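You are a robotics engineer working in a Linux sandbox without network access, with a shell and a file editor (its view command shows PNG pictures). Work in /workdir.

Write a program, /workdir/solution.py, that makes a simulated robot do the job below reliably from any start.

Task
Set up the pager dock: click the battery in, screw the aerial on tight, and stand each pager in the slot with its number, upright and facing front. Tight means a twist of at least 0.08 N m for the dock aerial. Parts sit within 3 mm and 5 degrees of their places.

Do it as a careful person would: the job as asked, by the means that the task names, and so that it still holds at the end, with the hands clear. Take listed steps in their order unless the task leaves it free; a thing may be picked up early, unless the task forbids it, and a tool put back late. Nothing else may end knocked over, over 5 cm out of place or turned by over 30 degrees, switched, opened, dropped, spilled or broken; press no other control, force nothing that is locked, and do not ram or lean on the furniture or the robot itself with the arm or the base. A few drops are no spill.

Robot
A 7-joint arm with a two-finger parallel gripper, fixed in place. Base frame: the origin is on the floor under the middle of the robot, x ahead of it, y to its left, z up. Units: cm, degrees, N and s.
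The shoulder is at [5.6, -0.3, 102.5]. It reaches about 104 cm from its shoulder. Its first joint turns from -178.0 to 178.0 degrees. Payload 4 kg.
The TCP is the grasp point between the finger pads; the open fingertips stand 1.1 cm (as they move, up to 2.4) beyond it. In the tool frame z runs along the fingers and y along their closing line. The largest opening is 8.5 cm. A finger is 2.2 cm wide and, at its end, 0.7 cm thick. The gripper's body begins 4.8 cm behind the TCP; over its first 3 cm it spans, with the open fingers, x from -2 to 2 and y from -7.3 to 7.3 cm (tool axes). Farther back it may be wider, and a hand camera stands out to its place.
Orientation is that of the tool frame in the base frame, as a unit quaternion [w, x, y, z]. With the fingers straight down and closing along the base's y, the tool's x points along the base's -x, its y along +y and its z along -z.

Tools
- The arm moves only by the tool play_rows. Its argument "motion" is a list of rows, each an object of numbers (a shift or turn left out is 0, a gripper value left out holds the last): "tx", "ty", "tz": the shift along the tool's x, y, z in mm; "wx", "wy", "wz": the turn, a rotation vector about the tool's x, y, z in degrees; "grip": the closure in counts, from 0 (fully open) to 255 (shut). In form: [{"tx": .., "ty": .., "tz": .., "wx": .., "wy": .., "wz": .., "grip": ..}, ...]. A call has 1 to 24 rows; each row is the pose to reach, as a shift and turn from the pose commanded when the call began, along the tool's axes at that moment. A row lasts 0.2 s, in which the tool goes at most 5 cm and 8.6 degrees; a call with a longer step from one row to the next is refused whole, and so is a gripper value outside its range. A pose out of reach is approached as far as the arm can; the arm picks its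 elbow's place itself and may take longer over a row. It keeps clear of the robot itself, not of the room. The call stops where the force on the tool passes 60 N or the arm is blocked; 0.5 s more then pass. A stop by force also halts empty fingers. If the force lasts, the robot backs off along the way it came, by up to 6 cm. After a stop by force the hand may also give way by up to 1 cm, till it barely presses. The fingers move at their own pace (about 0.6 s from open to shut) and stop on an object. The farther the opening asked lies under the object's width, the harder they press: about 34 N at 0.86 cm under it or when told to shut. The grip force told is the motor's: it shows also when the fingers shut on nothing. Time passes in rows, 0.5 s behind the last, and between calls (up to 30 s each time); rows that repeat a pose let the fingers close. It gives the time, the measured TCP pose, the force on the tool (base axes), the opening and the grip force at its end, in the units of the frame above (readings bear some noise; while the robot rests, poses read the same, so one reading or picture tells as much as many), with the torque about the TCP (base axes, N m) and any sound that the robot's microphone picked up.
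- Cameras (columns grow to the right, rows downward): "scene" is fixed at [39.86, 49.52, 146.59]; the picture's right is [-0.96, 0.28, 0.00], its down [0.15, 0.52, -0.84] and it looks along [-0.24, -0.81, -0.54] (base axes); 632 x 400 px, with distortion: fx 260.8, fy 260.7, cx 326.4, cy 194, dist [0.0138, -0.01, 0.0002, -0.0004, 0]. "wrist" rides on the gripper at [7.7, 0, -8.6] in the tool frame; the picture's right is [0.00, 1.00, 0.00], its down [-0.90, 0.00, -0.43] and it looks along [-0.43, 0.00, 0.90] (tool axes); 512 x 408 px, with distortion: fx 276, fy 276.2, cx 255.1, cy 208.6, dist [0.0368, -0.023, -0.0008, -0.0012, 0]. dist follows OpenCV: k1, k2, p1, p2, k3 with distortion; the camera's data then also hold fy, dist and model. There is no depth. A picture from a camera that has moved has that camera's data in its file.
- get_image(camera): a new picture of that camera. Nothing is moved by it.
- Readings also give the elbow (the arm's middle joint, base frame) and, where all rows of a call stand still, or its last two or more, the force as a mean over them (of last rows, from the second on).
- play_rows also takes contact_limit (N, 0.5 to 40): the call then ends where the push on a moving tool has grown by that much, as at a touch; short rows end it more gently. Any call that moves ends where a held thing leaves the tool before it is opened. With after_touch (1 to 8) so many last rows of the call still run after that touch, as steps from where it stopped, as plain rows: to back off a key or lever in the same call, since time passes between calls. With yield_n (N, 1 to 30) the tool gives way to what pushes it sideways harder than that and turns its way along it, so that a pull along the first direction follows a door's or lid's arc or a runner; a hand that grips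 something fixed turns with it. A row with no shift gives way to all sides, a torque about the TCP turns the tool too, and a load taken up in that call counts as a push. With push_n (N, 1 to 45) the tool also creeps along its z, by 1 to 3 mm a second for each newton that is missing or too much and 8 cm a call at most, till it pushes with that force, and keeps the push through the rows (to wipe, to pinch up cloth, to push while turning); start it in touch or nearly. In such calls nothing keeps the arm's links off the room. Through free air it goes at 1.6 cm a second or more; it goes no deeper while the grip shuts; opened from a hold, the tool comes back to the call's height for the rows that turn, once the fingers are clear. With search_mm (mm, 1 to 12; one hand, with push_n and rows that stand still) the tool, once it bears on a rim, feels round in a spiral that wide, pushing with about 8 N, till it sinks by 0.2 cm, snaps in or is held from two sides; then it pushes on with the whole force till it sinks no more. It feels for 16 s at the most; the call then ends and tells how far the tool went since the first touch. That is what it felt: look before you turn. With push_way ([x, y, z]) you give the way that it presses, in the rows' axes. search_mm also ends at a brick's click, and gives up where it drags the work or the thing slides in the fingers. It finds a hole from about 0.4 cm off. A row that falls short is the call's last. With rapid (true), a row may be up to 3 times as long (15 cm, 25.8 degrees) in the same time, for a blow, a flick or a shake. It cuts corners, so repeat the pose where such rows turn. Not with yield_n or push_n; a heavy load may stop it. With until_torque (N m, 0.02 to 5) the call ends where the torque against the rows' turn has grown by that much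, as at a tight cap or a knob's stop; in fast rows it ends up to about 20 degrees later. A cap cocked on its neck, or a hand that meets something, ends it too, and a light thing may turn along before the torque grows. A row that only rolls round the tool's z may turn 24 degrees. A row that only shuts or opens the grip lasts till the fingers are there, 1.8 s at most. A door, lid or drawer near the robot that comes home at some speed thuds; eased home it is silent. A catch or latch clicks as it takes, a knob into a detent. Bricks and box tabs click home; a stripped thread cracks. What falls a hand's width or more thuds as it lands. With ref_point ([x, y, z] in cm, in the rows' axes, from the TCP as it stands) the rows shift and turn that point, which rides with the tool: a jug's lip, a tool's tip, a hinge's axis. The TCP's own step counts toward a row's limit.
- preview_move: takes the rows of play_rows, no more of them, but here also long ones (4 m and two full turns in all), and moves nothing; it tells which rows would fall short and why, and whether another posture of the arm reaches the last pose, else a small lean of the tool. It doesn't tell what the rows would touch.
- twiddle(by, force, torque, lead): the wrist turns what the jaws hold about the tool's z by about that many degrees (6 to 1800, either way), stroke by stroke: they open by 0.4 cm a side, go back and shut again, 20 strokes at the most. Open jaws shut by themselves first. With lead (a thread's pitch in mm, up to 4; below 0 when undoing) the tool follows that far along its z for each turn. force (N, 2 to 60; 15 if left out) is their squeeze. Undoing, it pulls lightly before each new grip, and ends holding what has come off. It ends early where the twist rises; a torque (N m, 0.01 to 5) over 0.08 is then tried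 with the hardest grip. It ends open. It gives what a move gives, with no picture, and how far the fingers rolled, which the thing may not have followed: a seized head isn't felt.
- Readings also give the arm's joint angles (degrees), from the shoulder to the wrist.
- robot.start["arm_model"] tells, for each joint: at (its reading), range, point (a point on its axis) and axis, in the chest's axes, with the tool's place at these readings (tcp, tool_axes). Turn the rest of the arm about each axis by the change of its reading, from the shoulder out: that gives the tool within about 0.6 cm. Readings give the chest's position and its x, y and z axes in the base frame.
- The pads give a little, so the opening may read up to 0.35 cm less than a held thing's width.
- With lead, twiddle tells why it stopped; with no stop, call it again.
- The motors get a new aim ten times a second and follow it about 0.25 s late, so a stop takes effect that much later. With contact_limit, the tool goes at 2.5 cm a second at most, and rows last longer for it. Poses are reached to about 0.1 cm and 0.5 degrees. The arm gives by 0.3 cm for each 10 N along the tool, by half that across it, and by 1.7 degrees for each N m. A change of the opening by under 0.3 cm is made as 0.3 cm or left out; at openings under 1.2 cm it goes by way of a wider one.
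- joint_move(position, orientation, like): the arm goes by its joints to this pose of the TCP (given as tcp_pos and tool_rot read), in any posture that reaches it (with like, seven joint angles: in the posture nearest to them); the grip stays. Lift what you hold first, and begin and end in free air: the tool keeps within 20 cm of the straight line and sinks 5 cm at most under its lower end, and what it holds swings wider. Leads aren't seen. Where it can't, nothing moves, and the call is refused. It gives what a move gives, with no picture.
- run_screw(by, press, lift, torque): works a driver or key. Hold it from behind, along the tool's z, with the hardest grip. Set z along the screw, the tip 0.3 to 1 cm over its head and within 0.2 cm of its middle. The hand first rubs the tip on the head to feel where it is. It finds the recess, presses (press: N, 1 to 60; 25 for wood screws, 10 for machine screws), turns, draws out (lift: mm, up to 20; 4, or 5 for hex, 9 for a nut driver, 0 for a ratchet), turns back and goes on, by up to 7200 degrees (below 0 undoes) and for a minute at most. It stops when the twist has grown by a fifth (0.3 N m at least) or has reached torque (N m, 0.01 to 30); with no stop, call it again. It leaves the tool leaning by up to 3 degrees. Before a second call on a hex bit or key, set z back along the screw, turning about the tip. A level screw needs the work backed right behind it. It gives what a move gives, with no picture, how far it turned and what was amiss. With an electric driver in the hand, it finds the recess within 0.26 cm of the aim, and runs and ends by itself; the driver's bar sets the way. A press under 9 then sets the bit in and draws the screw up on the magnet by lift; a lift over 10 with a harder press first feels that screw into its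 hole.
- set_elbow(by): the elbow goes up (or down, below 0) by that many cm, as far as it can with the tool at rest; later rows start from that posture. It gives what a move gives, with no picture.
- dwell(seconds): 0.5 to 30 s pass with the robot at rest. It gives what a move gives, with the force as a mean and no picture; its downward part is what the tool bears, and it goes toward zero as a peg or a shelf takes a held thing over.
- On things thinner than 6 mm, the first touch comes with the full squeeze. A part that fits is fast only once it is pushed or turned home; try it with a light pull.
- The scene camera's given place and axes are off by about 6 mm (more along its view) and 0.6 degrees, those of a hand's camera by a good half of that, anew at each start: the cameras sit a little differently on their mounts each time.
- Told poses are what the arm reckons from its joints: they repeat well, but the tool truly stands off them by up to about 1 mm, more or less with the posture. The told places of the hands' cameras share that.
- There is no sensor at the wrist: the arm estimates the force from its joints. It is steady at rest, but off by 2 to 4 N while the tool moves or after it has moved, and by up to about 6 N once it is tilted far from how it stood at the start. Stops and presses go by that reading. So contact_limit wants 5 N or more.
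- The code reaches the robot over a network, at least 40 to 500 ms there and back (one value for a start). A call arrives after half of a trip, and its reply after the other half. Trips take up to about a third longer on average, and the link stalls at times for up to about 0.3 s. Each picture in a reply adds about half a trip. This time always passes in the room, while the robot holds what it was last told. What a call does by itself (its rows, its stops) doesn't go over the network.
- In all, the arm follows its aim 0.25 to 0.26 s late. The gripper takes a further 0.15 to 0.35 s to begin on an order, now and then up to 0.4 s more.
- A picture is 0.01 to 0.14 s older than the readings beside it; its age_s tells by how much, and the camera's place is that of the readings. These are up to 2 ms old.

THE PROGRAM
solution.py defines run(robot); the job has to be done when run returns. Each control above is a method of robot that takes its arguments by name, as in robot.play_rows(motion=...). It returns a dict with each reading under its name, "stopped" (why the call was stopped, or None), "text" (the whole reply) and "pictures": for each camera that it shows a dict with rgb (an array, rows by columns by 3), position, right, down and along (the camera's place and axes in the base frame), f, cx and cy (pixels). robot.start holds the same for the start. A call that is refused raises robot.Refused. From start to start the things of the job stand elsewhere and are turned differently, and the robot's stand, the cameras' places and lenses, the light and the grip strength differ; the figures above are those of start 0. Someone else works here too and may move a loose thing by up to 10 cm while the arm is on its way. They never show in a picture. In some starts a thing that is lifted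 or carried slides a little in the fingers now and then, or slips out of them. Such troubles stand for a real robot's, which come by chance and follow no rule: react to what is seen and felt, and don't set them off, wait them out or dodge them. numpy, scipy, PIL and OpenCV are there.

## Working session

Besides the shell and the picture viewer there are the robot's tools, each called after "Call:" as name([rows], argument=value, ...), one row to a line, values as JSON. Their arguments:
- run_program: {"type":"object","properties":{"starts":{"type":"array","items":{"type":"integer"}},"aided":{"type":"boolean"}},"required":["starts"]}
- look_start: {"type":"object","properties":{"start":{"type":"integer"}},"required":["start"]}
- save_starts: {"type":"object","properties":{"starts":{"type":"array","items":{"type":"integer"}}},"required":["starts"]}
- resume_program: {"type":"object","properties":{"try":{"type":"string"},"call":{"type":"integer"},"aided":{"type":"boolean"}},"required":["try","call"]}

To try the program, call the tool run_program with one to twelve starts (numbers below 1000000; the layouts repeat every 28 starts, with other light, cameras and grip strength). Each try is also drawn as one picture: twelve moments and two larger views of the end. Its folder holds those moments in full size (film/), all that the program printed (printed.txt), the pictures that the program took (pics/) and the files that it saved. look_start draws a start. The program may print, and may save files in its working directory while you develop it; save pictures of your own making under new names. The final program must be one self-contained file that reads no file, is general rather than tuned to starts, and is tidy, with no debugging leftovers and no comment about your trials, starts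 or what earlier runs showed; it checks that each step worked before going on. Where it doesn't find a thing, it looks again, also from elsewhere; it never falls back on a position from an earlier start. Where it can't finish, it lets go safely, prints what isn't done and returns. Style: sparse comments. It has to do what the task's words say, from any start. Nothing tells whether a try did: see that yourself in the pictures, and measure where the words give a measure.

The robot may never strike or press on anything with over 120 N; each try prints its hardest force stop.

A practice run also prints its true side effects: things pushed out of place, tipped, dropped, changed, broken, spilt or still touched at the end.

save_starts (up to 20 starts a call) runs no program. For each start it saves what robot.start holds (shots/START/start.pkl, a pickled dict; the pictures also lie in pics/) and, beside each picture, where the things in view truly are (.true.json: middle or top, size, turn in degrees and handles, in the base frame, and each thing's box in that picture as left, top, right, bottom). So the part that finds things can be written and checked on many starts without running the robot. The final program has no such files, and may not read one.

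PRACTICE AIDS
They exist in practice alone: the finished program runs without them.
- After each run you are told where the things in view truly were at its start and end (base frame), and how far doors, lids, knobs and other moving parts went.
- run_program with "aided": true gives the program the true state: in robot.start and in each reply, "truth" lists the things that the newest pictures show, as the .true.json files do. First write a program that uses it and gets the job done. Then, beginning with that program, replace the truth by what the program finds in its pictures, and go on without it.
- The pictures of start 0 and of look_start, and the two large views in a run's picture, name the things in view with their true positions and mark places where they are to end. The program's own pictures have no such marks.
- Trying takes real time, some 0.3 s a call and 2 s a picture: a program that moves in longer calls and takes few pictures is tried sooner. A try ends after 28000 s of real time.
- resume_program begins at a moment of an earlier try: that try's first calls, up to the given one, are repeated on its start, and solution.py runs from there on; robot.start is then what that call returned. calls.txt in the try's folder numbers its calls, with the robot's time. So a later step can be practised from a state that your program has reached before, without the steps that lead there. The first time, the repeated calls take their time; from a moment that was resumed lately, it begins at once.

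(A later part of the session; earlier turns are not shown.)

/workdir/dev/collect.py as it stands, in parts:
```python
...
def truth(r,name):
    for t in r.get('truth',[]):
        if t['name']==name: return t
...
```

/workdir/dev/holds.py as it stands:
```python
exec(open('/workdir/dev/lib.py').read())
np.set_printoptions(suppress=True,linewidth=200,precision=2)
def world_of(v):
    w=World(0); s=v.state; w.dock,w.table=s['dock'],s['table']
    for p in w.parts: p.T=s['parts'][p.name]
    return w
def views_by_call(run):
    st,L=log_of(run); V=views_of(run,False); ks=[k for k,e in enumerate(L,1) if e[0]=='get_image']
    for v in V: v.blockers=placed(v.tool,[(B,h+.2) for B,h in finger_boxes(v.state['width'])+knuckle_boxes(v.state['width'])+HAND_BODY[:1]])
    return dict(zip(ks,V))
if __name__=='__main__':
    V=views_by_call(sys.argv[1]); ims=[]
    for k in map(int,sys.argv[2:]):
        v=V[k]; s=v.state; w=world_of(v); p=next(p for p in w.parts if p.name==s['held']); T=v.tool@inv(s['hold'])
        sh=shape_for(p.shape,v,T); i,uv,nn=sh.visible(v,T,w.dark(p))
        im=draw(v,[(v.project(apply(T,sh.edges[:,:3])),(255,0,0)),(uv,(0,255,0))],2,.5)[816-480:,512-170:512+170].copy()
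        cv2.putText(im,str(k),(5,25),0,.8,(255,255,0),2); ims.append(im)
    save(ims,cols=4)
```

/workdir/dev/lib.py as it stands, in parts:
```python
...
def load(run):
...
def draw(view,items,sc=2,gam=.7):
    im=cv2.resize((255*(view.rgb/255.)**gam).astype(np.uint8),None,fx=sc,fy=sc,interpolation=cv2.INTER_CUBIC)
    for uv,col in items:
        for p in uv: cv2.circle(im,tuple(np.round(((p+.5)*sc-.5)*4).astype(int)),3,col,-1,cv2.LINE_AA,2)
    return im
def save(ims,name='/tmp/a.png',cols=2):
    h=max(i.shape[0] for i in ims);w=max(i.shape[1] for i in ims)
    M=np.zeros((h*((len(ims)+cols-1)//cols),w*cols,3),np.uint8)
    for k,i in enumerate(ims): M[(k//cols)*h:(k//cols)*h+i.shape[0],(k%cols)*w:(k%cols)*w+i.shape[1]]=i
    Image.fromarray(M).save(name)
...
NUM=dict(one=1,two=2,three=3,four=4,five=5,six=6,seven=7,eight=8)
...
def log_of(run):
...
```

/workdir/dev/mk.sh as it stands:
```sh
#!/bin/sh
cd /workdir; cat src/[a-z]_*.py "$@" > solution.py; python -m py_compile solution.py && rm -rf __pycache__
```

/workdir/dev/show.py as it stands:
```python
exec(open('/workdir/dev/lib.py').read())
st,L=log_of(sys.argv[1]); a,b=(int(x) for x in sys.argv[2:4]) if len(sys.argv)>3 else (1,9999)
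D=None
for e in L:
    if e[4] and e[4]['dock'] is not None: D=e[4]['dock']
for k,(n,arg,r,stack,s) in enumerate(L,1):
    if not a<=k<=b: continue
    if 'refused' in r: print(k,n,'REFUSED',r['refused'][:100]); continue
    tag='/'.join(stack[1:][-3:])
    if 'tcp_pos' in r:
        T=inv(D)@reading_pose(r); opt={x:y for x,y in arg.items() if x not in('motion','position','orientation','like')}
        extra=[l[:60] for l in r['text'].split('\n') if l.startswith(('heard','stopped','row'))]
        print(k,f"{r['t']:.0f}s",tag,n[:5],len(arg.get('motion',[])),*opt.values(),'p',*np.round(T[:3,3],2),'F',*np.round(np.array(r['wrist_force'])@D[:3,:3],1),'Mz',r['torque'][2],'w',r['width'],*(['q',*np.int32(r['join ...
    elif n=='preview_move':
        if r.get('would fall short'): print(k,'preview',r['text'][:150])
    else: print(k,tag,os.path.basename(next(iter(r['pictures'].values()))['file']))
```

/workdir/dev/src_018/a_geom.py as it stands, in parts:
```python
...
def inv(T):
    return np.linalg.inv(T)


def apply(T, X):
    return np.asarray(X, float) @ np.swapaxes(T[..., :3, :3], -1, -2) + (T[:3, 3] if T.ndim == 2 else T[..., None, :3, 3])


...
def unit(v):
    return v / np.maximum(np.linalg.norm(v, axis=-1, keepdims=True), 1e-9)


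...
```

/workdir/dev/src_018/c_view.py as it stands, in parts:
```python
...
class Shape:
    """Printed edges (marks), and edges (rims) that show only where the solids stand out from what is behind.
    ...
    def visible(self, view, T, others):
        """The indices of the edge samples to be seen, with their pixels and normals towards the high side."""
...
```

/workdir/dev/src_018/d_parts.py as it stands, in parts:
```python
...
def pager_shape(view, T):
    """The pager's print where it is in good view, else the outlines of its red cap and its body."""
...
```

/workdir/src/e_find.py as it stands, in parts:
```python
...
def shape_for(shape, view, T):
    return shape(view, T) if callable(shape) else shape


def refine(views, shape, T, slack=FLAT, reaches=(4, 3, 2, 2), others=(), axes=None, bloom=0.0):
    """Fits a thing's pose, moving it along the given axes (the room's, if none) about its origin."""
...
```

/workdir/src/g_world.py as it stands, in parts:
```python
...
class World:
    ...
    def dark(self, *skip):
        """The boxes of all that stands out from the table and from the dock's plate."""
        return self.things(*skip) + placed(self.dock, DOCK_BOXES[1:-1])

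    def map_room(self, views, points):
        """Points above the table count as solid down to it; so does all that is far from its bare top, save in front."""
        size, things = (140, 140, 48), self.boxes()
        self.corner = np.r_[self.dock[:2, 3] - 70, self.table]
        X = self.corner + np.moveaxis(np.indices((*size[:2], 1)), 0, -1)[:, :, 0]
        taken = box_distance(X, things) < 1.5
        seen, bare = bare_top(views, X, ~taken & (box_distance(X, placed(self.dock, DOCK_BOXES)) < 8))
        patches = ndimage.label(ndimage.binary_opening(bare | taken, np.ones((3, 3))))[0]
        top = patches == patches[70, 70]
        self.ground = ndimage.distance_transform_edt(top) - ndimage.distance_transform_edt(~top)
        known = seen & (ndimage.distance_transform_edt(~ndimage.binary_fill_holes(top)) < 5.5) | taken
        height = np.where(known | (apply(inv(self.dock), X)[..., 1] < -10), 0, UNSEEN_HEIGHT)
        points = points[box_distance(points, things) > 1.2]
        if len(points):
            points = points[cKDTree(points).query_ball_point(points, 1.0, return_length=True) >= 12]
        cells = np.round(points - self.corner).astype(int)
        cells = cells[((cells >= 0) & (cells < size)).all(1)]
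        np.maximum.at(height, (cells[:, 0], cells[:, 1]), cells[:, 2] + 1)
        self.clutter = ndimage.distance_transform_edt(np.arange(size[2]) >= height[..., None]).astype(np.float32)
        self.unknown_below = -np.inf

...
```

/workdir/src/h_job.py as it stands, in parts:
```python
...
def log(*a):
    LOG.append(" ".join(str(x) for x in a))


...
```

View /tmp/a.png

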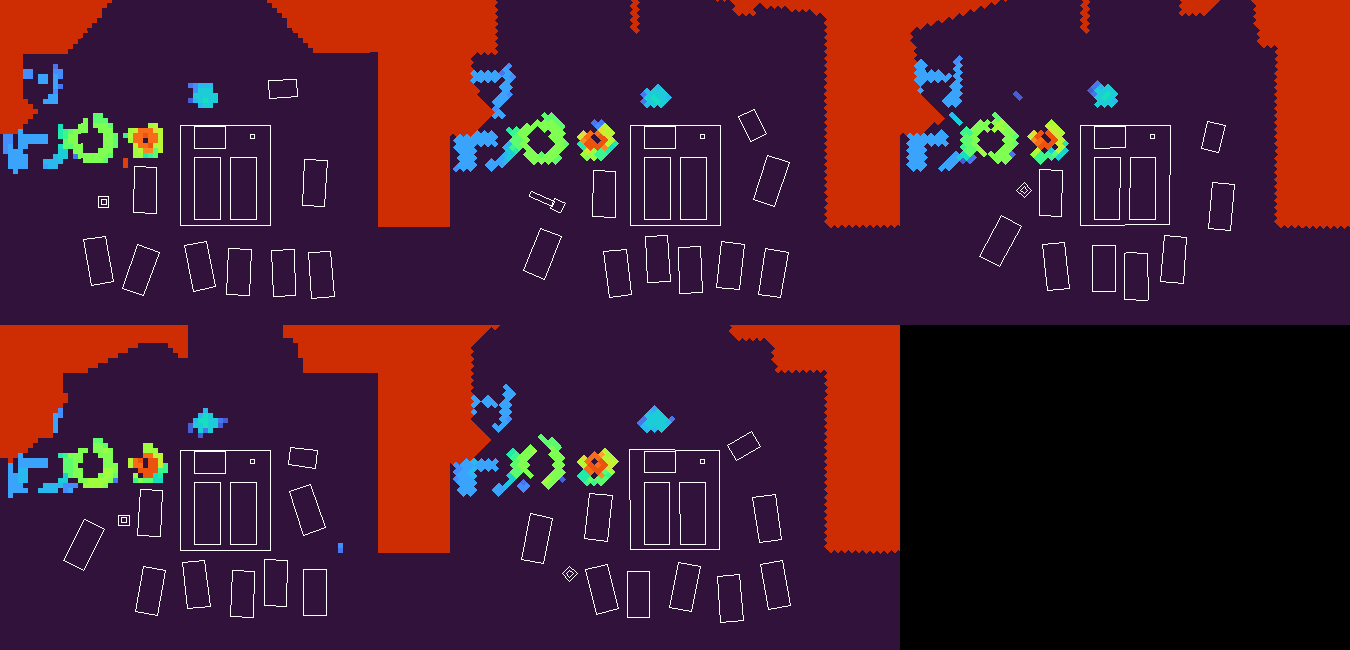

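```bash
cd /workdir && cat > dev/ed.py <<'E'
def sub(f,a,b):
    f='/workdir/src/'+f; s=open(f).read(); assert s.count(a)==1,(f,a,s.count(a)); open(f,'w').write(s.replace(a,b))
E
python - <<'E'
exec(open('/workdir/dev/ed.py').read())
sub('g_world.py','''        known = seen & (ndimage.distance_transform_edt(~ndimage.binary_fill_holes(top)) < 5.5) | taken
''','''        span = cv2.fillConvexPoly(np.zeros(top.shape, np.uint8), cv2.convexHull(cv2.findNonZero(np.uint8(top))), 1)
        known = seen & (ndimage.distance_transform_edt(~ndimage.binary_fill_holes(top)) < np.where(span, 2.5, 4.5)) | taken
''')
E
dev/mk.sh dev/tail.py
```

```text
(no output)
```

Call:
run_program(starts=[3,4,6], aided=true)

```text
start 3: the program ran to its end; ended at 1103 s after 483 calls; force stops 0; side effects: none; picture: runs/019_start3/film.png
truly, at the start (base frame, cm): number six pager middle [58.3, -8.8, 91.6], turned -147.0 degrees; number three pager middle [45.9, -12.4, 91.6], turned -132.0 degrees; number eight pager middle [40.5, -17.4, 91.6], turned -144.0 degrees; number one pager middle [34.3, -24.4, 91.6], turned -139.0 degrees; number four pager middle [27.8, -29.7, 91.6], turned -132.0 degrees; number seven pager middle [24.5, -36.4, 91.6], turned -125.0 degrees; number two pager middle [54.2, -21.7, 91.6], turned -126.0 degrees; number five pager middle [35.1, -43.1, 91.6], turned -135.0 degrees; dock battery middle [39.4, -51.6, 92.0], turned -128.0 degrees; dock aerial middle [64.3, -19.0, 94.4], turned -130.0 degrees; lid middle [65.4, -30.0, 111.9], turned -135.0 degrees; water bottle middle [65.4, -30.0, 101.5], turned -135.0 degrees; lid middle [73.3, -22.4, 102.5], turned -135.0 degrees; pager dock middle [49.2, -36.4, 93.1], turned -135.0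 degrees; takeaway cup middle [73.2, -22.3, 96.5], turned -135.0 degrees; taped box of rice middle [83.8, -11.7, 93.4], turned -132.0 degrees
truly, at the end (base frame, cm): number six pager middle [43.5, -35.9, 97.7], turned -135.0 degrees; number three pager middle [51.0, -33.2, 97.7], turned -135.0 degrees; number eight pager middle [48.3, -40.7, 97.7], turned -135.0 degrees; number one pager middle [46.2, -28.4, 97.7], turned -135.0 degrees; number four pager middle [53.4, -35.6, 97.7], turned -135.0 degrees; number seven pager middle [45.9, -38.3, 97.7], turned -135.0 degrees; number two pager middle [48.6, -30.7, 97.7], turned -135.0 degrees; number five pager middle [41.1, -33.5, 97.7], turned -135.0 degrees; dock battery middle [56.6, -39.6, 94.3], turned -135.0 degrees; dock aerial middle [50.7, -45.7, 97.0], turned -175.0 degrees; lid middle [65.4, -30.0, 111.9], turned -135.0 degrees; pager dock middle [49.2, -36.4, 93.1], turned -135.0 degrees; water bottle middle [65.4, -30.0, 101.5], turned -135.0 degrees; lid middle [73.3, -22.4, 102.5], turned -135.0 degrees; rubber stamp middle [62.9, -44.5, 94.8], turned -135.0 degrees; takeaway cup middle [73.2, -22.3, 96.5], turned -135.0 degrees
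truly, parts that move: power slider slides from 0 (shut) to 12 (open) mm: 12 at the start, 12 to 12 on the way, 12 at the end; print key slides from 0 (shut) to 2 (open) mm: -0 at the start, -0 to -0 on the way, -0 at the end; microwave door turns from 0 (shut) to 100 (open) degrees: 0 at the start, 0 to 0 on the way, 0 at the end; paper lid turns from 0 (shut) to 100 (open) degrees: -0 at the start, -0 to -0 on the way, -0 at the end
The dock is set up.
cpu 57

start 4: the program ran to its end; ended at 1039 s after 499 calls; force stops 0; side effects: none; picture: runs/019_start4/film.png
truly, at the start (base frame, cm): number six pager middle [44.8, -43.5, 91.6], turned 177.0 degrees; number three pager middle [36.1, -43.7, 91.6], turned 173.0 degrees; number eight pager middle [28.2, -43.3, 91.6], turned -177.0 degrees; number one pager middle [20.6, -42.5, 91.6], turned 174.0 degrees; number four pager middle [13.8, -42.6, 91.6], turned -177.0 degrees; number seven pager middle [3.6, -41.5, 91.6], turned -173.0 degrees; number two pager middle [38.8, -55.6, 91.6], turned 179.0 degrees; number five pager middle [7.8, -64.1, 91.6], turned -176.0 degrees; dock battery middle [16.6, -77.8, 92.0], turned 170.0 degrees; dock aerial middle [48.4, -52.2, 94.4], turned 173.0 degrees
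truly, at the end (base frame, cm): number six pager middle [20.4, -56.0, 97.7], turned 180.0 degrees; number three pager middle [27.6, -59.5, 97.7], turned 179.0 degrees; number eight pager middle [20.4, -62.8, 97.7], turned 179.0 degrees; number one pager middle [27.6, -52.7, 97.7], turned 180.0 degrees; number four pager middle [27.6, -62.9, 97.7], turned 180.0 degrees; number seven pager middle [20.4, -59.4, 97.7], turned 180.0 degrees; number two pager middle [27.6, -56.1, 97.7], turned 180.0 degrees; number five pager middle [20.5, -52.6, 97.7], turned 180.0 degrees; dock battery middle [26.9, -68.0, 94.2], turned 179.0 degrees; dock aerial middle [18.4, -68.1, 97.0], turned 143.0 degrees; lid middle [40.0, -67.5, 111.9], turned 180.0 degrees; pager dock middle [23.9, -60.4, 93.1], turned 180.0 degrees; water bottle middle [40.0, -67.5, 101.5], turned 180.0 degrees; rubber stamp middle [28.0, -76.0, 94.8], turned 180.0 degrees; lid middle [51.0, -67.7, 102.5], turned 180.0 degrees; takeaway cup middle [51.0, -67.5, 96.5], turned 180.0 degrees
truly, parts that move: power slider slides from 0 (shut) to 12 (open) mm: 12 at the start, 12 to 12 on the way, 12 at the end; print key slides from 0 (shut) to 2 (open) mm: -0 at the start, -0 to -0 on the way, -0 at the end; microwave door turns from 0 (shut) to 100 (open) degrees: 0 at the start, 0 to 0 on the way, 0 at the end; ink pad lid turns from 0 (shut) to 180 (open) degrees: 180 at the start, 180 to 180 on the way, 180 at the end
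Trouble: the arm was stopped on its way.
Trouble: the pager 3 isn't where it was.
The dock is set up.
cpu 50

start 6: the program ran to its end; ended at 1218 s after 594 calls; force stops 0; side effects: none; picture: runs/019_start6/film.png
truly, at the start (base frame, cm): number six pager middle [52.9, -10.1, 91.6], turned -163.0 degrees; number three pager middle [40.6, -18.9, 91.6], turned -133.0 degrees; number eight pager middle [36.5, -24.6, 91.6], turned -129.0 degrees; number one pager middle [31.3, -29.8, 91.6], turned -135.0 degrees; number four pager middle [24.3, -33.8, 91.6], turned -139.0 degrees; number seven pager middle [18.4, -42.1, 91.6], turned -138.0 degrees; number two pager middle [51.4, -25.8, 91.6], turned -133.0 degrees; number five pager middle [28.8, -49.7, 91.6], turned -123.0 degrees; dock battery middle [35.6, -56.1, 92.0], turned -128.0 degrees; dock aerial middle [57.9, -17.9, 91.8], turned -176.0 degrees; lid middle [61.9, -33.6, 111.9], turned -135.0 degrees; water bottle middle [61.9, -33.6, 101.5], turned -135.0 degrees; pager dock middle [45.6, -39.9, 93.1], turned -135.0 degrees; lid middle [69.8, -25.9, 102.5], turned -135.0 degrees; takeaway cup middle [69.7, -25.8, 96.5], turned -135.0 degrees
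truly, at the end (base frame, cm): number six pager middle [40.0, -39.4, 97.7], turned -135.0 degrees; number three pager middle [47.5, -36.7, 97.7], turned -135.0 degrees; number eight pager middle [44.8, -44.2, 97.7], turned -135.0 degrees; number one pager middle [42.7, -31.9, 97.7], turned -135.0 degrees; number four pager middle [49.9, -39.1, 97.7], turned -135.0 degrees; number seven pager middle [42.4, -41.8, 97.7], turned -135.0 degrees; number two pager middle [45.1, -34.3, 97.7], turned -135.0 degrees; number five pager middle [37.6, -37.0, 97.7], turned -135.0 degrees; dock battery middle [53.1, -43.1, 94.2], turned -135.0 degrees; dock aerial middle [47.2, -49.3, 97.0], turned 55.0 degrees; lid middle [61.9, -33.6, 111.9], turned -135.0 degrees; pager dock middle [45.6, -39.9, 93.1], turned -135.0 degrees; water bottle middle [61.9, -33.6, 101.5], turned -135.0 degrees; lid middle [69.8, -25.9, 102.5], turned -135.0 degrees; rubber stamp middle [59.4, -48.1, 94.8], turned -135.0 degrees; takeaway cup middle [69.7, -25.8, 96.5], turned -135.0 degrees
truly, parts that move: power slider slides from 0 (shut) to 12 (open) mm: 12 at the start, 12 to 12 on the way, 12 at the end; print key slides from 0 (shut) to 2 (open) mm: -0 at the start, -0 to -0 on the way, -0 at the end; microwave door turns from 0 (shut) to 100 (open) degrees: 0 at the start, 0 to 0 on the way, 0 at the end
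Trouble: no way to the pager 7.
Trouble: no way to the pager 7.
Trouble: couldn't get hold of the pager 7 the right way.
The dock is set up.
cpu 90
```

```bash
cd /workdir; cat > dev/chk.py <<'E'
import pickle,glob,sys,re,os,numpy as np
for d in sorted(x for a in sys.argv[1:] for x in glob.glob(f'/workdir/runs/{a}*')):
    if not os.path.exists(d+'/log.pkl'): print(d,'no log'); continue
    st,L=pickle.load(open(d+'/log.pkl','rb')); print('==',os.path.basename(d),len(L))
    for k,(n,a,r,stack,s) in enumerate(L,1):
        if 'refused' in r: print(' ',k,n,'REFUSED',r['refused'][:110]); continue
        for l in r['text'].split('\n'):
            if 'leant' in l or (l.startswith('stopped') and 'as much as was asked' not in l) or (l.startswith('heard') and 'snap' not in l): print(' ',k,'/'.join(stack[-4:]),l[:130])
    out=[]
    for l in open(d+'/log.txt'):
        w=l.split()
        if len(w)<2: continue
        if w[1] in('TROUBLE','heard','twists','stray','DROP','located') or w[1:3]==['hold','blind']: print(' ',l.strip()[:200])
        elif w[1]=='move': out.append((w[3] if w[2]=='pager' else w[2][0])+('' if 'True' in l else '~'))
        elif w[1]=='touch': out[-1]+='.'
    print(' ',*out)
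E
python dev/chk.py 019
```

```text
== 019_start3 483
  187 twists [ 0.02 -0.03 -0.04 -0.05 -0.12 -0.04 -0.11 -0.11 -0.08 -0.06 -0.07 -0.03 -0.12 -0.07 -0.09 -0.04  0.06  0.14]
  b. a. 4. 8. 3. 7. 2~ 2. 6~ 6. 1~ 1. 5~ 5.. 5~ 5.
== 019_start4 499
  49 <genexpr>/by_rows/follow/glide heard: thud
  49 <genexpr>/by_rows/follow/glide stopped in row 10: the held thing left the tool; the commanded pose is now the measured one
  294 joint_move REFUSED it found no way there; nothing moved
  424 joint_move REFUSED it found no way there; nothing moved
  49 TROUBLE the arm was stopped on its way
  250 twists [-0.06 -0.13 -0.09 -0.05 -0.04 -0.05 -0.07 -0.01 -0.02 -0.09 -0.02  0.01 -0.08 -0.09 -0.12  0.06  0.38  0.33]
  311 TROUBLE the pager 3 isn't where it was
  b b. a. 4. 8. 3 3. 7. 2~ 2. 6~ 6. 1. 5~ 5.
== 019_start6 594
  200 twists [ 0.03  0.    0.03 -0.07  0.01  0.13  0.03 -0.01  0.04  0.01  0.05 -0.01 -0.03 -0.01 -0.    0.16  0.22  0.3 ]
  274 TROUBLE no way to the pager 7
  292 TROUBLE no way to the pager 7
  414 TROUBLE couldn't get hold of the pager 7 the right way
  b. a~ a. 4. 8. 3. 7 7 7~ 7~ 7~ 7~ 7~ 7~ 7~ 7~ 7. 2~ 2. 6. 1~ 1. 5~ 5.
```

```bash
cd /workdir && python dev/show.py 019_start6 258 312 q | cut -c1-190; awk '$1>=258 && $1<=440' runs/019_start6/log.txt | grep -E "move|TROUBLE"; echo; awk '$1>=400' runs/019_start3/log.txt | cut -c1-120; python - <<'E'
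import pickle
for s in (3,4,6):
    st,L=pickle.load(open(f'/workdir/runs/019_start{s}/log.pkl','rb'))
    print(s,[(k,l) for k,e in enumerate(L,1) for l in e[2].get('text','').split('\n') if l.startswith('heard')])
E
```

```text
258 527s line_up/settle/glide play_ 4 p -3.5 -2.85 11.91 F 3.9 -0.2 -2.2 Mz 0.4 w 4.47 q 5 18 54 137 14 -35 -24
259 532s insert/lower/glide play_ 24 7 p -3.53 -2.84 8.89 F 0.4 1.6 -2.8 Mz 0.14 w 4.47 q 1 24 51 140 14 -43 -27
260 534s insert/lower/glide play_ 3 7 p -3.54 -2.87 8.77 F 0.4 0.2 1.8 Mz 0.03 w 4.47 q 0 25 51 140 14 -44 -27
261 535s insert/let_go/grip play_ 1 p -3.53 -2.88 8.76 F 0.4 1.6 -1.7 Mz 0.04 w 6.0 q 0 25 51 140 14 -44 -27
262 537s let_go/rise/glide play_ 7 p -3.51 -2.84 15.54 F 2.4 -0.6 0.2 Mz 0.17 w 6.0 q 11 11 57 134 10 -26 -17
263 541s <genexpr>/by_joints/swing_to joint 0 p -1.76 -11.61 14.75 F 3.1 1.3 -2.1 Mz 0.24 w 6.0 q -37 -4 3 125 8 16 -11
264 inspect/look_at/look 306_wrist.png
265 preview would fall short: row 3, 4, 7 (row 3: joint 6 at its end (1 is at the shoulder); short by 6.4 cm and 49.0 degrees; another posture of the arm reaches 
266 preview would fall short: row 3, 4 (row 3: joint 6 at its end (1 is at the shoulder); short by 6.4 cm and 49.0 degrees; another posture of the arm reaches the
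267 preview would fall short: row 3, 4 (row 3: joint 6 at its end (1 is at the shoulder); short by 6.4 cm and 49.0 degrees; another posture of the arm reaches the
268 preview would fall short: row 3, 4 (row 3: joint 6 at its end (1 is at the shoulder); short by 6.4 cm and 49.0 degrees; another posture of the arm reaches the
270 546s by_rows/follow/glide play_ 5 p 0.0 -15.97 13.97 F 1.8 -0.3 -1.0 Mz 0.18 w 6.0 q -38 -10 6 131 3 16 -2
271 preview would fall short: row 3, 4, 7 (row 3: joint 6 at its end (1 is at the shoulder); short by 5.5 cm and 48.0 degrees; another posture of the arm reaches 
272 preview would fall short: row 3, 4 (row 3: joint 6 at its end (1 is at the shoulder); short by 5.5 cm and 48.0 degrees; another posture of the arm reaches the
273 preview would fall short: row 3, 4 (row 3: joint 6 at its end (1 is at the shoulder); short by 5.5 cm and 48.0 degrees; another posture of the arm reaches the
274 preview would fall short: row 3, 4 (row 3: joint 6 at its end (1 is at the shoulder); short by 5.5 cm and 48.0 degrees; another posture of the arm reaches the
275 550s withdraw/rise/glide play_ 4 p -0.01 -16.02 17.05 F 2.1 0.6 -1.8 Mz -0.04 w 6.0 q -38 -13 5 127 3 23 -2
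276 552s place/withdraw/grip play_ 1 p 0.0 -16.02 17.02 F 2.1 0.7 -1.8 Mz -0.01 w 8.52 q -38 -13 5 127 3 23 -2
277 556s <genexpr>/by_joints/swing_to joint 0 p 20.84 -26.71 17.14 F 0.8 0.4 -2.2 Mz 0.12 w 8.52 q -97 -5 1 111 -25 59 65
278 search/look_at/look 321_wrist.png
279 558s by_joints/follow/glide play_ 1 p 20.81 -26.69 17.14 F 0.8 0.4 -2.2 Mz 0.13 w 8.52 q -97 -5 1 111 -25 59 65
280 560s <genexpr>/by_joints/swing_to joint 0 p 25.86 -26.62 16.38 F 1.1 -1.3 -0.2 Mz -0.02 w 8.52 q -108 10 3 98 -33 77 42
281 search/look_at/look 324_wrist.png
282 562s pick/reach_for/grip play_ 1 p 25.81 -26.61 16.4 F 1.0 -1.3 -0.1 Mz -0.03 w 6.0 q -108 10 3 98 -33 77 42
283 preview would fall short: row 2, 3 (row 2: joint 6 at its end (1 is at the shoulder); short by 2.7 cm and 17.0 degrees; another posture of the arm reaches the
284 preview would fall short: row 2, 3 (row 2: joint 6 at its end (1 is at the shoulder); short by 2.7 cm and 17.0 degrees; another posture of the arm reaches the
285 preview would fall short: row 2, 3 (row 2: joint 6 at its end (1 is at the shoulder); short by 2.7 cm and 17.0 degrees; another posture of the arm reaches the
286 preview would fall short: row 2, 3 (row 2: joint 6 at its end (1 is at the shoulder); short by 2.7 cm and 17.0 degrees; another posture of the arm reaches the
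288 569s by_rows/follow/glide play_ 16 p -0.01 -16.06 13.96 F 1.0 -0.0 0.3 Mz 0.01 w 6.0 q -79 -1 -16 116 -32 47 3
289 preview would fall short: row 2 (row 2: joint 6 at its end (1 is at the shoulder); short by 2.5 cm and 8.0 degrees; another posture of the arm reaches the las
290 preview would fall short: row 2 (row 2: joint 6 at its end (1 is at the shoulder); short by 2.5 cm and 8.0 degrees; another posture of the arm reaches the las
291 preview would fall short: row 2 (row 2: joint 6 at its end (1 is at the shoulder); short by 2.5 cm and 8.0 degrees; another posture of the arm reaches the las
292 preview would fall short: row 2 (row 2: joint 6 at its end (1 is at the shoulder); short by 2.5 cm and 8.0 degrees; another posture of the arm reaches the las
293 572s withdraw/rise/glide play_ 4 p -0.01 -16.03 17.05 F 2.0 0.1 0.2 Mz -0.02 w 6.0 q -79 -2 -15 111 -30 52 0
294 574s place/withdraw/grip play_ 1 p -0.01 -16.03 17.02 F 2.1 0.2 0.2 Mz -0.04 w 8.52 q -79 -2 -15 112 -30 52 0
295 575s by_joints/follow/glide play_ 1 p -0.01 -16.03 17.02 F 2.0 0.1 0.3 Mz -0.03 w 8.52 q -79 -2 -15 112 -30 52 0
296 579s <genexpr>/by_joints/swing_to joint 0 p 20.82 -26.6 17.1 F 0.9 0.5 0.2 Mz 0.1 w 8.52 q -96 -5 1 111 -25 59 64
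297 search/look_at/look 340_wrist.png
298 581s by_joints/follow/glide play_ 1 p 20.81 -26.59 17.1 F 1.0 0.6 0.1 Mz 0.09 w 8.52 q -96 -5 1 111 -25 59 64
299 583s <genexpr>/by_joints/swing_to joint 0 p 25.8 -26.53 16.37 F 1.8 0.3 -0.1 Mz 0.14 w 8.52 q -107 10 3 98 -33 77 41
300 search/look_at/look 343_wrist.png
301 589s pick/reach_for/grip play_ 1 p 25.76 -26.53 16.4 F 1.7 0.3 0.0 Mz 0.14 w 6.0 q -107 10 3 98 -33 77 41
302 590s by_joints/follow/glide play_ 1 p 25.76 -26.53 16.4 F 1.7 0.3 0.0 Mz 0.14 w 6.0 q -107 10 3 98 -33 77 41
303 592s <genexpr>/by_joints/swing_to joint 0 p 20.77 -17.73 13.39 F 0.7 -0.0 -1.5 Mz 0.09 w 6.0 q -81 19 -10 84 3 77 22
304 594s by_joints/follow/glide play_ 2 p 20.74 -17.76 9.32 F 0.9 1.1 -1.2 Mz 0.01 w 6.0 q -82 21 -12 89 4 70 21
305 pick/sight/look 349_wrist.png
306 599s come_down/lower/glide play_ 20 8 p 20.78 -17.82 4.61 F 1.3 -1.1 -1.4 Mz 0.04 w 6.0 q -82 23 -11 94 4 62 21
307 pick/sight/look 351_wrist.png
308 602s come_down/lower/glide play_ 9 8 p 20.8 -17.84 2.37 F -1.3 -0.6 2.9 Mz 0.08 w 6.0 q -81 25 -11 97 5 58 21
309 604s fetch/pick/grip play_ 1 p 20.79 -17.83 2.41 F -1.1 -0.4 2.3 Mz 0.1 w 4.53 q -81 25 -10 97 5 58 20
310 605s pick/rise/glide play_ 4 p 20.82 -17.81 5.9 F 0.6 -1.0 -0.2 Mz 0.06 w 4.53 q -81 22 -10 93 4 64 21
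311 pick/check_hold/look 355_wrist.png
264 move pager 7 True [[0.0, -0.5, -0.9], [0.0, 0.7, 1.9]]
274 TROUBLE no way to the pager 7
281 move pager 7 True [[0.0, -0.5, -0.9], [0.0, 0.7, 1.9]]
292 TROUBLE no way to the pager 7
300 move pager 7 False [[0.0, 0.0, -1.0], [0.0, 0.0, 1.7]]
318 move pager 7 False [[0.0, 0.0, -1.0], [0.0, 0.0, 1.7]]
334 move pager 7 False [[0.0, 0.0, -1.0], [0.0, 3.8, 1.7]]
351 move pager 7 False [[0.0, 0.3, -1.0], [0.0, -2.8, 1.9]]
367 move pager 7 False [[0.0, 0.5, -0.9], [0.0, -0.5, 1.9]]
383 move pager 7 False [[0.0, 0.5, -0.9], [0.0, 2.0, 1.9]]
399 move pager 7 False [[0.0, -0.3, -1.0], [0.0, -3.5, 1.9]]
414 TROUBLE couldn't get hold of the pager 7 the right way
422 move pager 7 False [[0.0, -0.3, -1.0], [0.0, 4.1, 1.9]]
439 move pager 7 True [[0.0, -0.5, -0.9], [0.0, 2.0, 1.9]]

402 sight [ 0.04 -0.09 -0.13] 1.0
404 sight [-0.03  0.03 -0.14] 0.82
408 hold [-0.03 -0.03 -0.05  0.02  0.03  0.21] 0.75 1.3
411 hold [-0.03 -0.   -0.6   7.08  0.18  0.27] 0.67 14.6
413 touch (0, 0) 2.04
415 hold [ 0.    0.1  -0.61  7.79 -0.02  0.13] 0.88 15.2
417 hold [ 0.    0.19  0.08 -1.15 -0.19  0.01] 0.93 2.3
419 hold [ 0.   -0.03 -0.02  0.22 -0.03 -0.01] 0.96 0.4
420 touch (0, 0) -0.02
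420 in -0.02
425 dock [-0.04  0.03  0.07] 0.91
425 seat pager 5 [-0.03  0.13  2.35  4.73 -0.38  0.  ] 0.27
428 dock [ 0.05 -0.01 -0.06] 0.76
428 seat pager 5 [-0.01  0.02  2.74  0.34 -0.17 -0.  ] 0.12
432 dock [ 0.08  0.03 -0.22] 0.83
432 seat pager 5 [ 0.   -0.14 -0.71 -0.85 -0.06 -0.  ] 0.08
436 dock [-0.06  0.04  0.04] 0.61
436 seat pager 5 [-0.05 -0.01  0.97  0.17 -1.33  0.  ] 0.22
442 move pager 5 False [[0.0, 0.0, -1.0], [0.0, 0.0, 1.7]]
445 sight [ 0.    0.01 -0.03] 1.0
447 sight [-0.01 -0.02  0.02] 1.0
451 hold [-0.01 -0.01  0.01 -0.58 -0.07  0.01] 0.97 0.7
454 hold [-0.01 -0.    0.02 -0.44  0.04  0.04] 1.0 0.6
458 move pager 5 True [[0.0, -0.7, -0.7], [0.0, 2.2, 1.8]]
461 sight [ 0.07 -0.03  0.09] 0.93
463 sight [-0.   -0.01 -0.02] 0.98
467 hold [0.03 0.01 0.08 0.26 0.   0.03] 0.99 0.9
470 hold [ 0.03  0.01  0.08  0.53  0.03 -0.  ] 1.0 0.9
473 touch (0, 0) -0.07
473 in -0.07
480 dock [ 0.01 -0.    0.29] 0.61
480 seat pager 5 [ 0.08  0.03 -0.05 -0.03  0.32 -0.  ] 0.96
3 [(48, 'heard: snap')]
4 [(49, 'heard: thud'), (111, 'heard: snap')]
6 [(46, 'heard: snap')]
```

```bash
cd /workdir && python dev/show.py 019_start3 400 425 | cut -c1-150; cat > dev/hv.py <<'E'
exec(open('/workdir/dev/holds.py').read().split("if __name__")[0])
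V=views_by_call(sys.argv[1]); ims=[]
for k in map(int,sys.argv[2:]):
    v=V[k]; s=v.state; w=world_of(v); it=[]
    if s['held']:
        p=next(p for p in w.parts if p.name==s['held']); T=v.tool@inv(s['hold']); sh=shape_for(p.shape,v,T); it=[(sh.visible(v,T,w.dark(p))[1],(0,255,0))]
        n=next((x for x in v.truth if p.name.split()[-1] in x or (p.number and x==f"number {list(NUM)[p.number-1]} pager")),None)
        print(k,np.round(T[:3,3],2),n and {a:b for a,b in v.truth[n].items() if a in('centre','yaw','tilt')})
    im=draw(v,it,1,.6); cv2.putText(im,str(k),(5,25),0,.8,(255,255,0),2); ims.append(im)
save(ims,cols=3)
E
python dev/hv.py 019_start3 408 411 415 417 419 425
```

```text
400 919s by_joints/follow/glide play_ 1 p 3.05 -21.06 9.27 F 3.0 -0.6 0.2 Mz -0.38 w 6.0
401 922s <genexpr>/by_joints/swing_to joint 0 p -0.28 -19.2 9.51 F 1.9 -1.3 0.0 Mz -0.06 w 6.0
402 pick/sight/look 454_wrist.png
403 928s come_down/lower/glide play_ 20 8 p -0.15 -19.14 4.77 F 1.7 -0.1 0.8 Mz -0.07 w 6.0
404 pick/sight/look 456_wrist.png
405 931s come_down/lower/glide play_ 9 8 p -0.14 -19.21 2.54 F 3.0 -2.8 1.3 Mz 0.18 w 6.0
406 933s fetch/pick/grip play_ 1 p -0.17 -19.22 2.56 F 2.5 -0.3 0.6 Mz -0.1 w 4.53
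407 935s pick/rise/glide play_ 4 p -0.12 -19.15 6.08 F 0.1 -0.8 -1.2 Mz -0.11 w 4.53
408 pick/check_hold/look 460_wrist.png
410 942s by_rows/follow/glide play_ 22 p 3.61 -9.64 15.75 F 1.5 -3.0 0.0 Mz -0.08 w 4.53
411 carry/check_hold/look 463_wrist.png
412 944s line_up/settle/glide play_ 4 p 3.63 -9.77 14.03 F 1.3 -2.1 1.6 Mz 0.14 w 4.53
413 948s insert/lower/glide play_ 24 7 p 3.6 -9.66 12.84 F 3.1 -3.1 1.6 Mz 0.18 w 4.53 stopped in row 15: the force on the tool changed by as much 
414 949s insert/rise/glide play_ 1 p 3.61 -9.74 13.43 F 0.3 -1.4 -0.1 Mz -0.19 w 4.53
415 insert/check_hold/look 468_wrist.png
416 951s line_up/settle/glide play_ 2 p 3.6 -9.81 13.86 F 0.8 -0.3 0.2 Mz -0.09 w 4.53
417 insert/check_hold/look 470_wrist.png
418 953s line_up/settle/glide play_ 1 p 3.63 -9.84 13.56 F 1.8 -1.6 0.7 Mz 0.01 w 4.53
419 insert/check_hold/look 472_wrist.png
420 960s insert/lower/glide play_ 23 7 p 3.72 -9.91 10.79 F 1.0 -3.3 2.1 Mz 0.01 w 4.53 stopped in row 23: the force on the tool changed by as much 
421 961s insert/let_go/grip play_ 1 p 3.71 -9.79 10.77 F 3.3 -1.5 0.3 Mz 0.21 w 6.0
422 964s let_go/rise/glide play_ 7 p 3.67 -9.83 17.78 F 1.2 -2.2 0.5 Mz -0.06 w 6.0
423 965s by_joints/follow/glide play_ 1 p 3.68 -9.84 17.78 F 1.1 -2.1 0.5 Mz -0.06 w 6.0
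424 967s <genexpr>/by_joints/swing_to joint 0 p 1.86 -15.09 14.74 F 3.0 0.1 0.4 Mz 0.33 w 6.0
425 inspect/look_at/look 478_wrist.png
408 [ 32.07 -23.81  95.21] {'centre': [32.2, -23.8, 95.1], 'yaw': -74.0, 'tilt': 90}
411 [ 41.09 -33.51 103.  ] {'centre': [41.1, -33.5, 103.0], 'yaw': -135.0, 'tilt': 1}
415 [ 41.12 -33.46 100.49] {'centre': [40.7, -33.1, 100.6], 'yaw': -135.0, 'tilt': 7}
417 [ 41.11 -33.45 100.58] {'centre': [40.3, -32.6, 100.7], 'yaw': -135.0, 'tilt': 15}
419 [ 41.1  -33.45 100.6 ] {'centre': [40.3, -32.7, 100.5], 'yaw': -135.0, 'tilt': 14}
```

View /tmp/a.png

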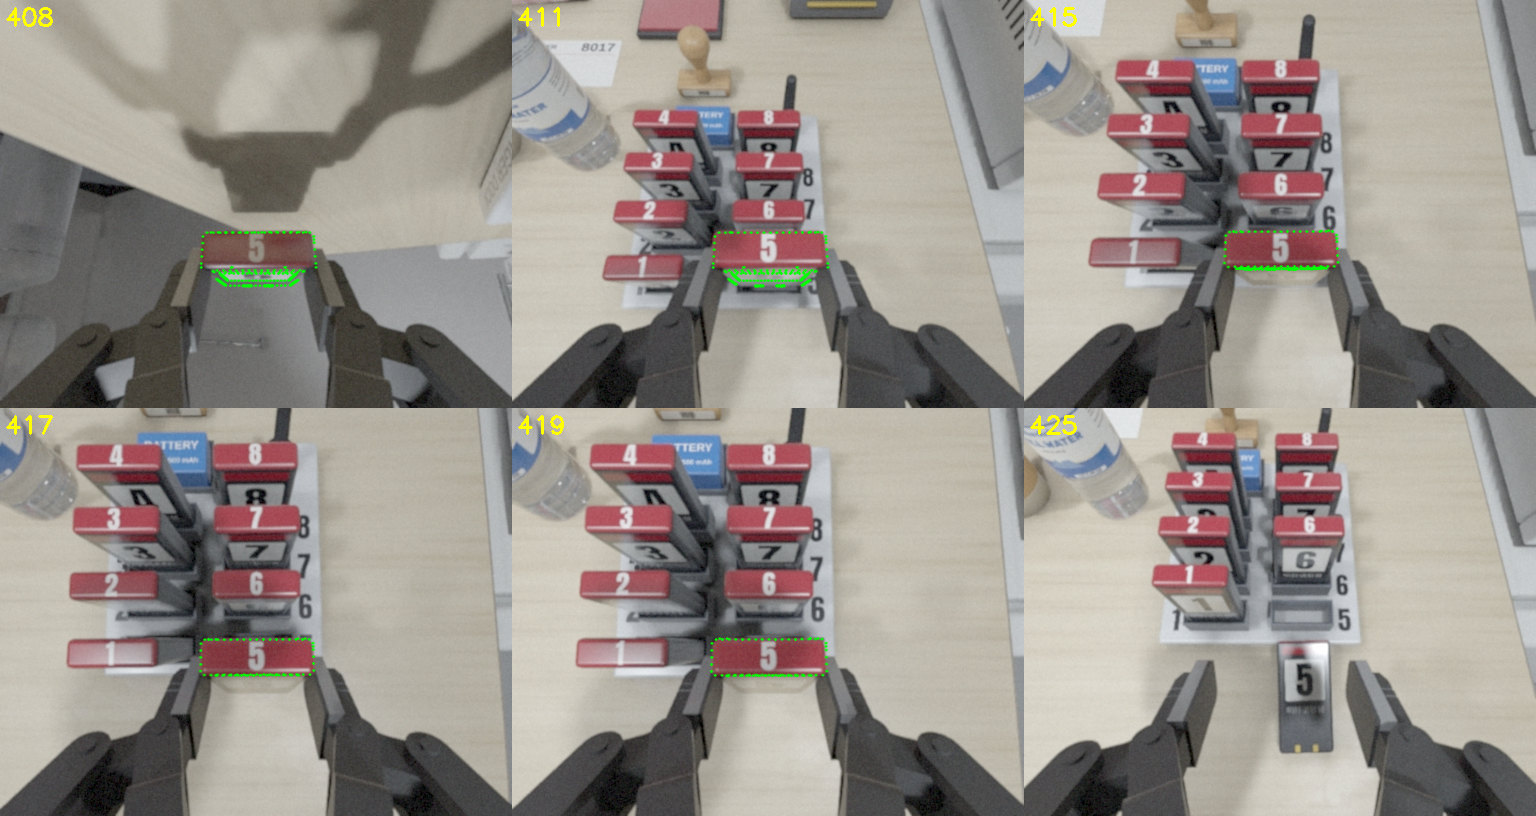

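```bash
cd /workdir && cat > dev/holdset.py <<'E'
exec(open('/workdir/dev/holds.py').read().split("if __name__")[0])
def tname(p): return 'dock '+p.name if p.number is None else f"number {list(NUM)[p.number-1]} pager"
def cases(run):
    V=views_by_call(run); st,L=log_of(run); first=None
    for k,v in V.items():
        if 'check_hold' not in v.stack or not v.state['held']: continue
        w=world_of(v); p=next(p for p in w.parts if p.name==v.state['held'])
        if 'pick' in v.stack: first=v.state['hold']
        t=v.truth.get(tname(p))
        if t is None or p is w.aerial or first is None: continue
        yield k,v,w,p,first,t
if __name__=='__main__':
  for run in sys.argv[1:]:
    print(run)
    for k,v,w,p,first,t in cases(run):
        T=v.tool@inv(first); d=(np.array(t['centre'])-T[:3,3])@v.tool[:3,:3]
        tilt=np.degrees(np.arccos(T[2,1 if p.number else 2]))-t.get('tilt',0)
        if 'pick' in v.stack: d0,t0=d,tilt
        if np.linalg.norm(d)>.25 or abs(tilt)>2: print(' ',k,p.name,v.stack[-3],'d',d,'tilt %.0f'%tilt,'grav',-v.tool[2,:3],'face %.2f'%unit(apply(inv(T),v.eye))[2])
E
python dev/holdset.py 014 015 016 017_start25 017_start1 019_start3 019_start4 019_start6 2>&1 | cut -c1-150 | head -70
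```

```text
/workdir/dev/holdset.py:17: RuntimeWarning: invalid value encountered in arccos
  tilt=np.degrees(np.arccos(T[2,1 if p.number else 2]))-t.get('tilt',0)
014
015
016
  392 pager 4 carry d [-0.45  0.    0.21] tilt 0 grav [-0.87 -0.01  0.49] face 0.40
  394 pager 4 insert d [-0.43 -0.03  0.28] tilt 0 grav [-0.87 -0.    0.49] face 0.40
  684 pager 7 carry d [-0.    0.01 -0.26] tilt nan grav [-0.82 -0.01  0.57] face 0.34
  743 pager 2 carry d [-0.05 -0.01  0.11] tilt -3 grav [-0.26 -0.    0.97] face 0.98
  747 pager 2 put_down d [-0.05  0.03  0.04] tilt -2 grav [-0.29 -0.    0.96] face 0.98
  992 pager 6 put_down d [-0.01 -0.03 -0.19] tilt 5 grav [-0.02  0.    1.  ] face 0.81
  1062 pager 6 put_down d [-0.04  0.   -0.05] tilt 2 grav [-0.01 -0.    1.  ] face 0.81
  1132 pager 6 put_down d [-0.07 -0.02 -0.04] tilt 3 grav [-0.01  0.    1.  ] face 0.81
  1167 pager 6 put_down d [-0.06 -0.09 -0.13] tilt 2 grav [-0.01  0.01  1.  ] face 0.81
  1243 pager 5 pick d [-0.19 -0.08 -0.2 ] tilt -0 grav [-0.82 -0.01  0.58] face 0.89
017_start25
  621 pager 2 pick d [-0.    0.02  0.13] tilt 3 grav [ 0.26 -0.01  0.97] face 0.75
  629 pager 2 carry d [-0.01  0.01  0.16] tilt 3 grav [ 0.2  -0.01  0.98] face 0.75
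  856 pager 5 insert d [-0.16 -0.06  0.11] tilt -3 grav [0.57 0.   0.82] face 0.89
  859 pager 5 insert d [-0.16 -0.01  0.11] tilt -4 grav [0.58 0.   0.82] face 0.89
  862 pager 5 insert d [-0.17 -0.09  0.1 ] tilt -4 grav [0.58 0.   0.82] face 0.89
  866 pager 5 insert d [-0.17  0.03  0.07] tilt -3 grav [ 0.58 -0.    0.82] face 0.89
  870 pager 5 insert d [-0.2  -0.03  0.07] tilt -4 grav [0.58 0.   0.82] face 0.89
  874 pager 5 insert d [-0.24 -0.    0.09] tilt -3 grav [0.58 0.   0.82] face 0.89
  882 pager 5 insert d [-0.24 -0.02  0.09] tilt -3 grav [ 0.58 -0.    0.82] face 0.89
  890 pager 5 insert d [-0.2  -0.06  0.09] tilt -3 grav [0.58 0.   0.82] face 0.89
  894 pager 5 insert d [-0.17 -0.02  0.04] tilt -4 grav [0.58 0.   0.82] face 0.89
  898 pager 5 insert d [-0.23  0.01  0.03] tilt -4 grav [0.58 0.   0.82] face 0.89
  902 pager 5 insert d [-0.14 -0.02  0.1 ] tilt -3 grav [ 0.58 -0.    0.82] face 0.89
017_start1
  491 pager 4 insert d [-0.21  0.25 -0.08] tilt 0 grav [-0.91  0.    0.42] face 0.45
  499 pager 4 insert d [-0.21  0.19 -0.1 ] tilt 1 grav [-0.91  0.    0.42] face 0.45
  503 pager 4 insert d [-0.2   0.13 -0.09] tilt 1 grav [-0.91  0.    0.42] face 0.45
  508 pager 4 insert d [-0.18  0.15 -0.09] tilt 1 grav [-0.91  0.    0.42] face 0.45
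  528 pager 8 carry d [-0.25  0.13 -0.08] tilt 1 grav [-0.91 -0.    0.42] face 0.41
  530 pager 8 insert d [-0.24  0.18 -0.02] tilt 0 grav [-0.91 -0.    0.42] face 0.41
  569 pager 7 insert d [-0.25  0.1  -0.11] tilt nan grav [-0.91 -0.    0.42] face 0.45
  685 pager 5 carry d [-0.18  0.14 -0.15] tilt nan grav [-0.82  0.    0.57] face 0.32
  687 pager 5 insert d [-0.23  0.1  -0.12] tilt 0 grav [-0.82  0.    0.57] face 0.32
019_start3
019_start4
019_start6
```

```bash
cd /workdir && cat > /tmp/q.py <<'E'
exec(open('/workdir/dev/holdset.py').read().split("if __name__")[0])
rows=[]
for run in ('016','017_start25','017_start1','018','019_start3','019_start4','019_start6'):
    last=None
    for k,v,w,p,first,t in cases(run):
        T=v.tool@inv(first); face=unit(apply(inv(T),v.eye))[2]
        if p.number is None or abs(face)>.36 or v.stack[-3] not in('pick','carry'): continue
        dark=w.dark(p); sh=pager_shape(v,T); n=len(sh.marks); m=np.abs(sh.marks[:,2]-.75)<1e-6
        out=[]
        for S in (Shape(sh.marks[~m],solids=sh.solids),Shape(sh.marks[m],solids=sh.solids),Shape(None,sh.rims,sh.solids),sh):
            i=S.visible(v,T,dark)[0]; F,s=refine([v],S,T,(0.07,0.05,0.2,0.5,1,0.5),(7,4,2,2),dark,v.tool,1.0) if len(i)>7 else (T,0)
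            out.append(f'{len(i):3d} {s:.2f}')
        print(run[-7:],k,v.stack[-3],'%.2f'%face,'|'.join(out))
E
python /tmp/q.py
```

```text
Traceback (most recent call last):
  File "/tmp/q.py", line 1, in <module>
    exec(open('/workdir/dev/holdset.py').read().split("if __name__")[0])
    ~~~~^^^^^^^^^^^^^^^^^^^^^^^^^^^^^^^^^^^^^^^^^^^^^^^^^^^^^^^^^^^^^^^^
  File "<string>", line 1
    exec(open('/workdir/dev/holds.py').read().split("
                                                    ^
SyntaxError: unterminated string literal (detected at line 1)
```

```bash
cd /workdir && sed -i '1s/.*/exec(open("\/workdir\/dev\/holdset.py").read().split("\\nif __name__")[0])/' /tmp/q.py && python /tmp/q.py
```

```text
016 680 pick 0.34  52 0.86|118 1.00| 36 0.68|206 0.89
016 684 carry 0.34  52 0.74|118 0.92|  6 0.00|176 0.87
start25 596 pick 0.33  52 0.83|117 0.97| 34 0.74|203 0.89
start25 603 carry 0.33  52 0.88|117 0.89| 12 1.00|181 0.90
start25 673 pick 0.26  52 0.86|120 0.91| 20 0.94|192 0.90
start25 677 carry 0.26  52 0.88|120 0.81|  8 1.00|180 0.84
start25 955 pick 0.24  52 0.90|120 0.86| 30 0.97|202 0.89
start25 959 carry 0.24  52 0.83|120 0.70|  4 0.00|176 0.76
_start1 681 pick 0.32  52 0.77|120 0.98| 24 0.92|196 0.92
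_start1 685 carry 0.32  52 0.71|120 0.85|  6 0.00|178 0.82
018 342 pick 0.34  52 0.86|118 1.00| 36 0.71|206 0.87
018 1524 pick 0.26  52 0.96|120 1.00| 34 0.70|206 0.91
018 1547 pick 0.33  52 0.92|117 0.96| 36 0.72|205 0.88
018 1551 carry 0.33  52 0.92|117 0.86| 15 1.00|184 0.88
_start3 408 pick 0.14  33 0.84|120 0.74| 59 0.64|212 0.75
_start3 411 carry 0.14  33 0.88|120 0.67| 31 0.44|184 0.53
```

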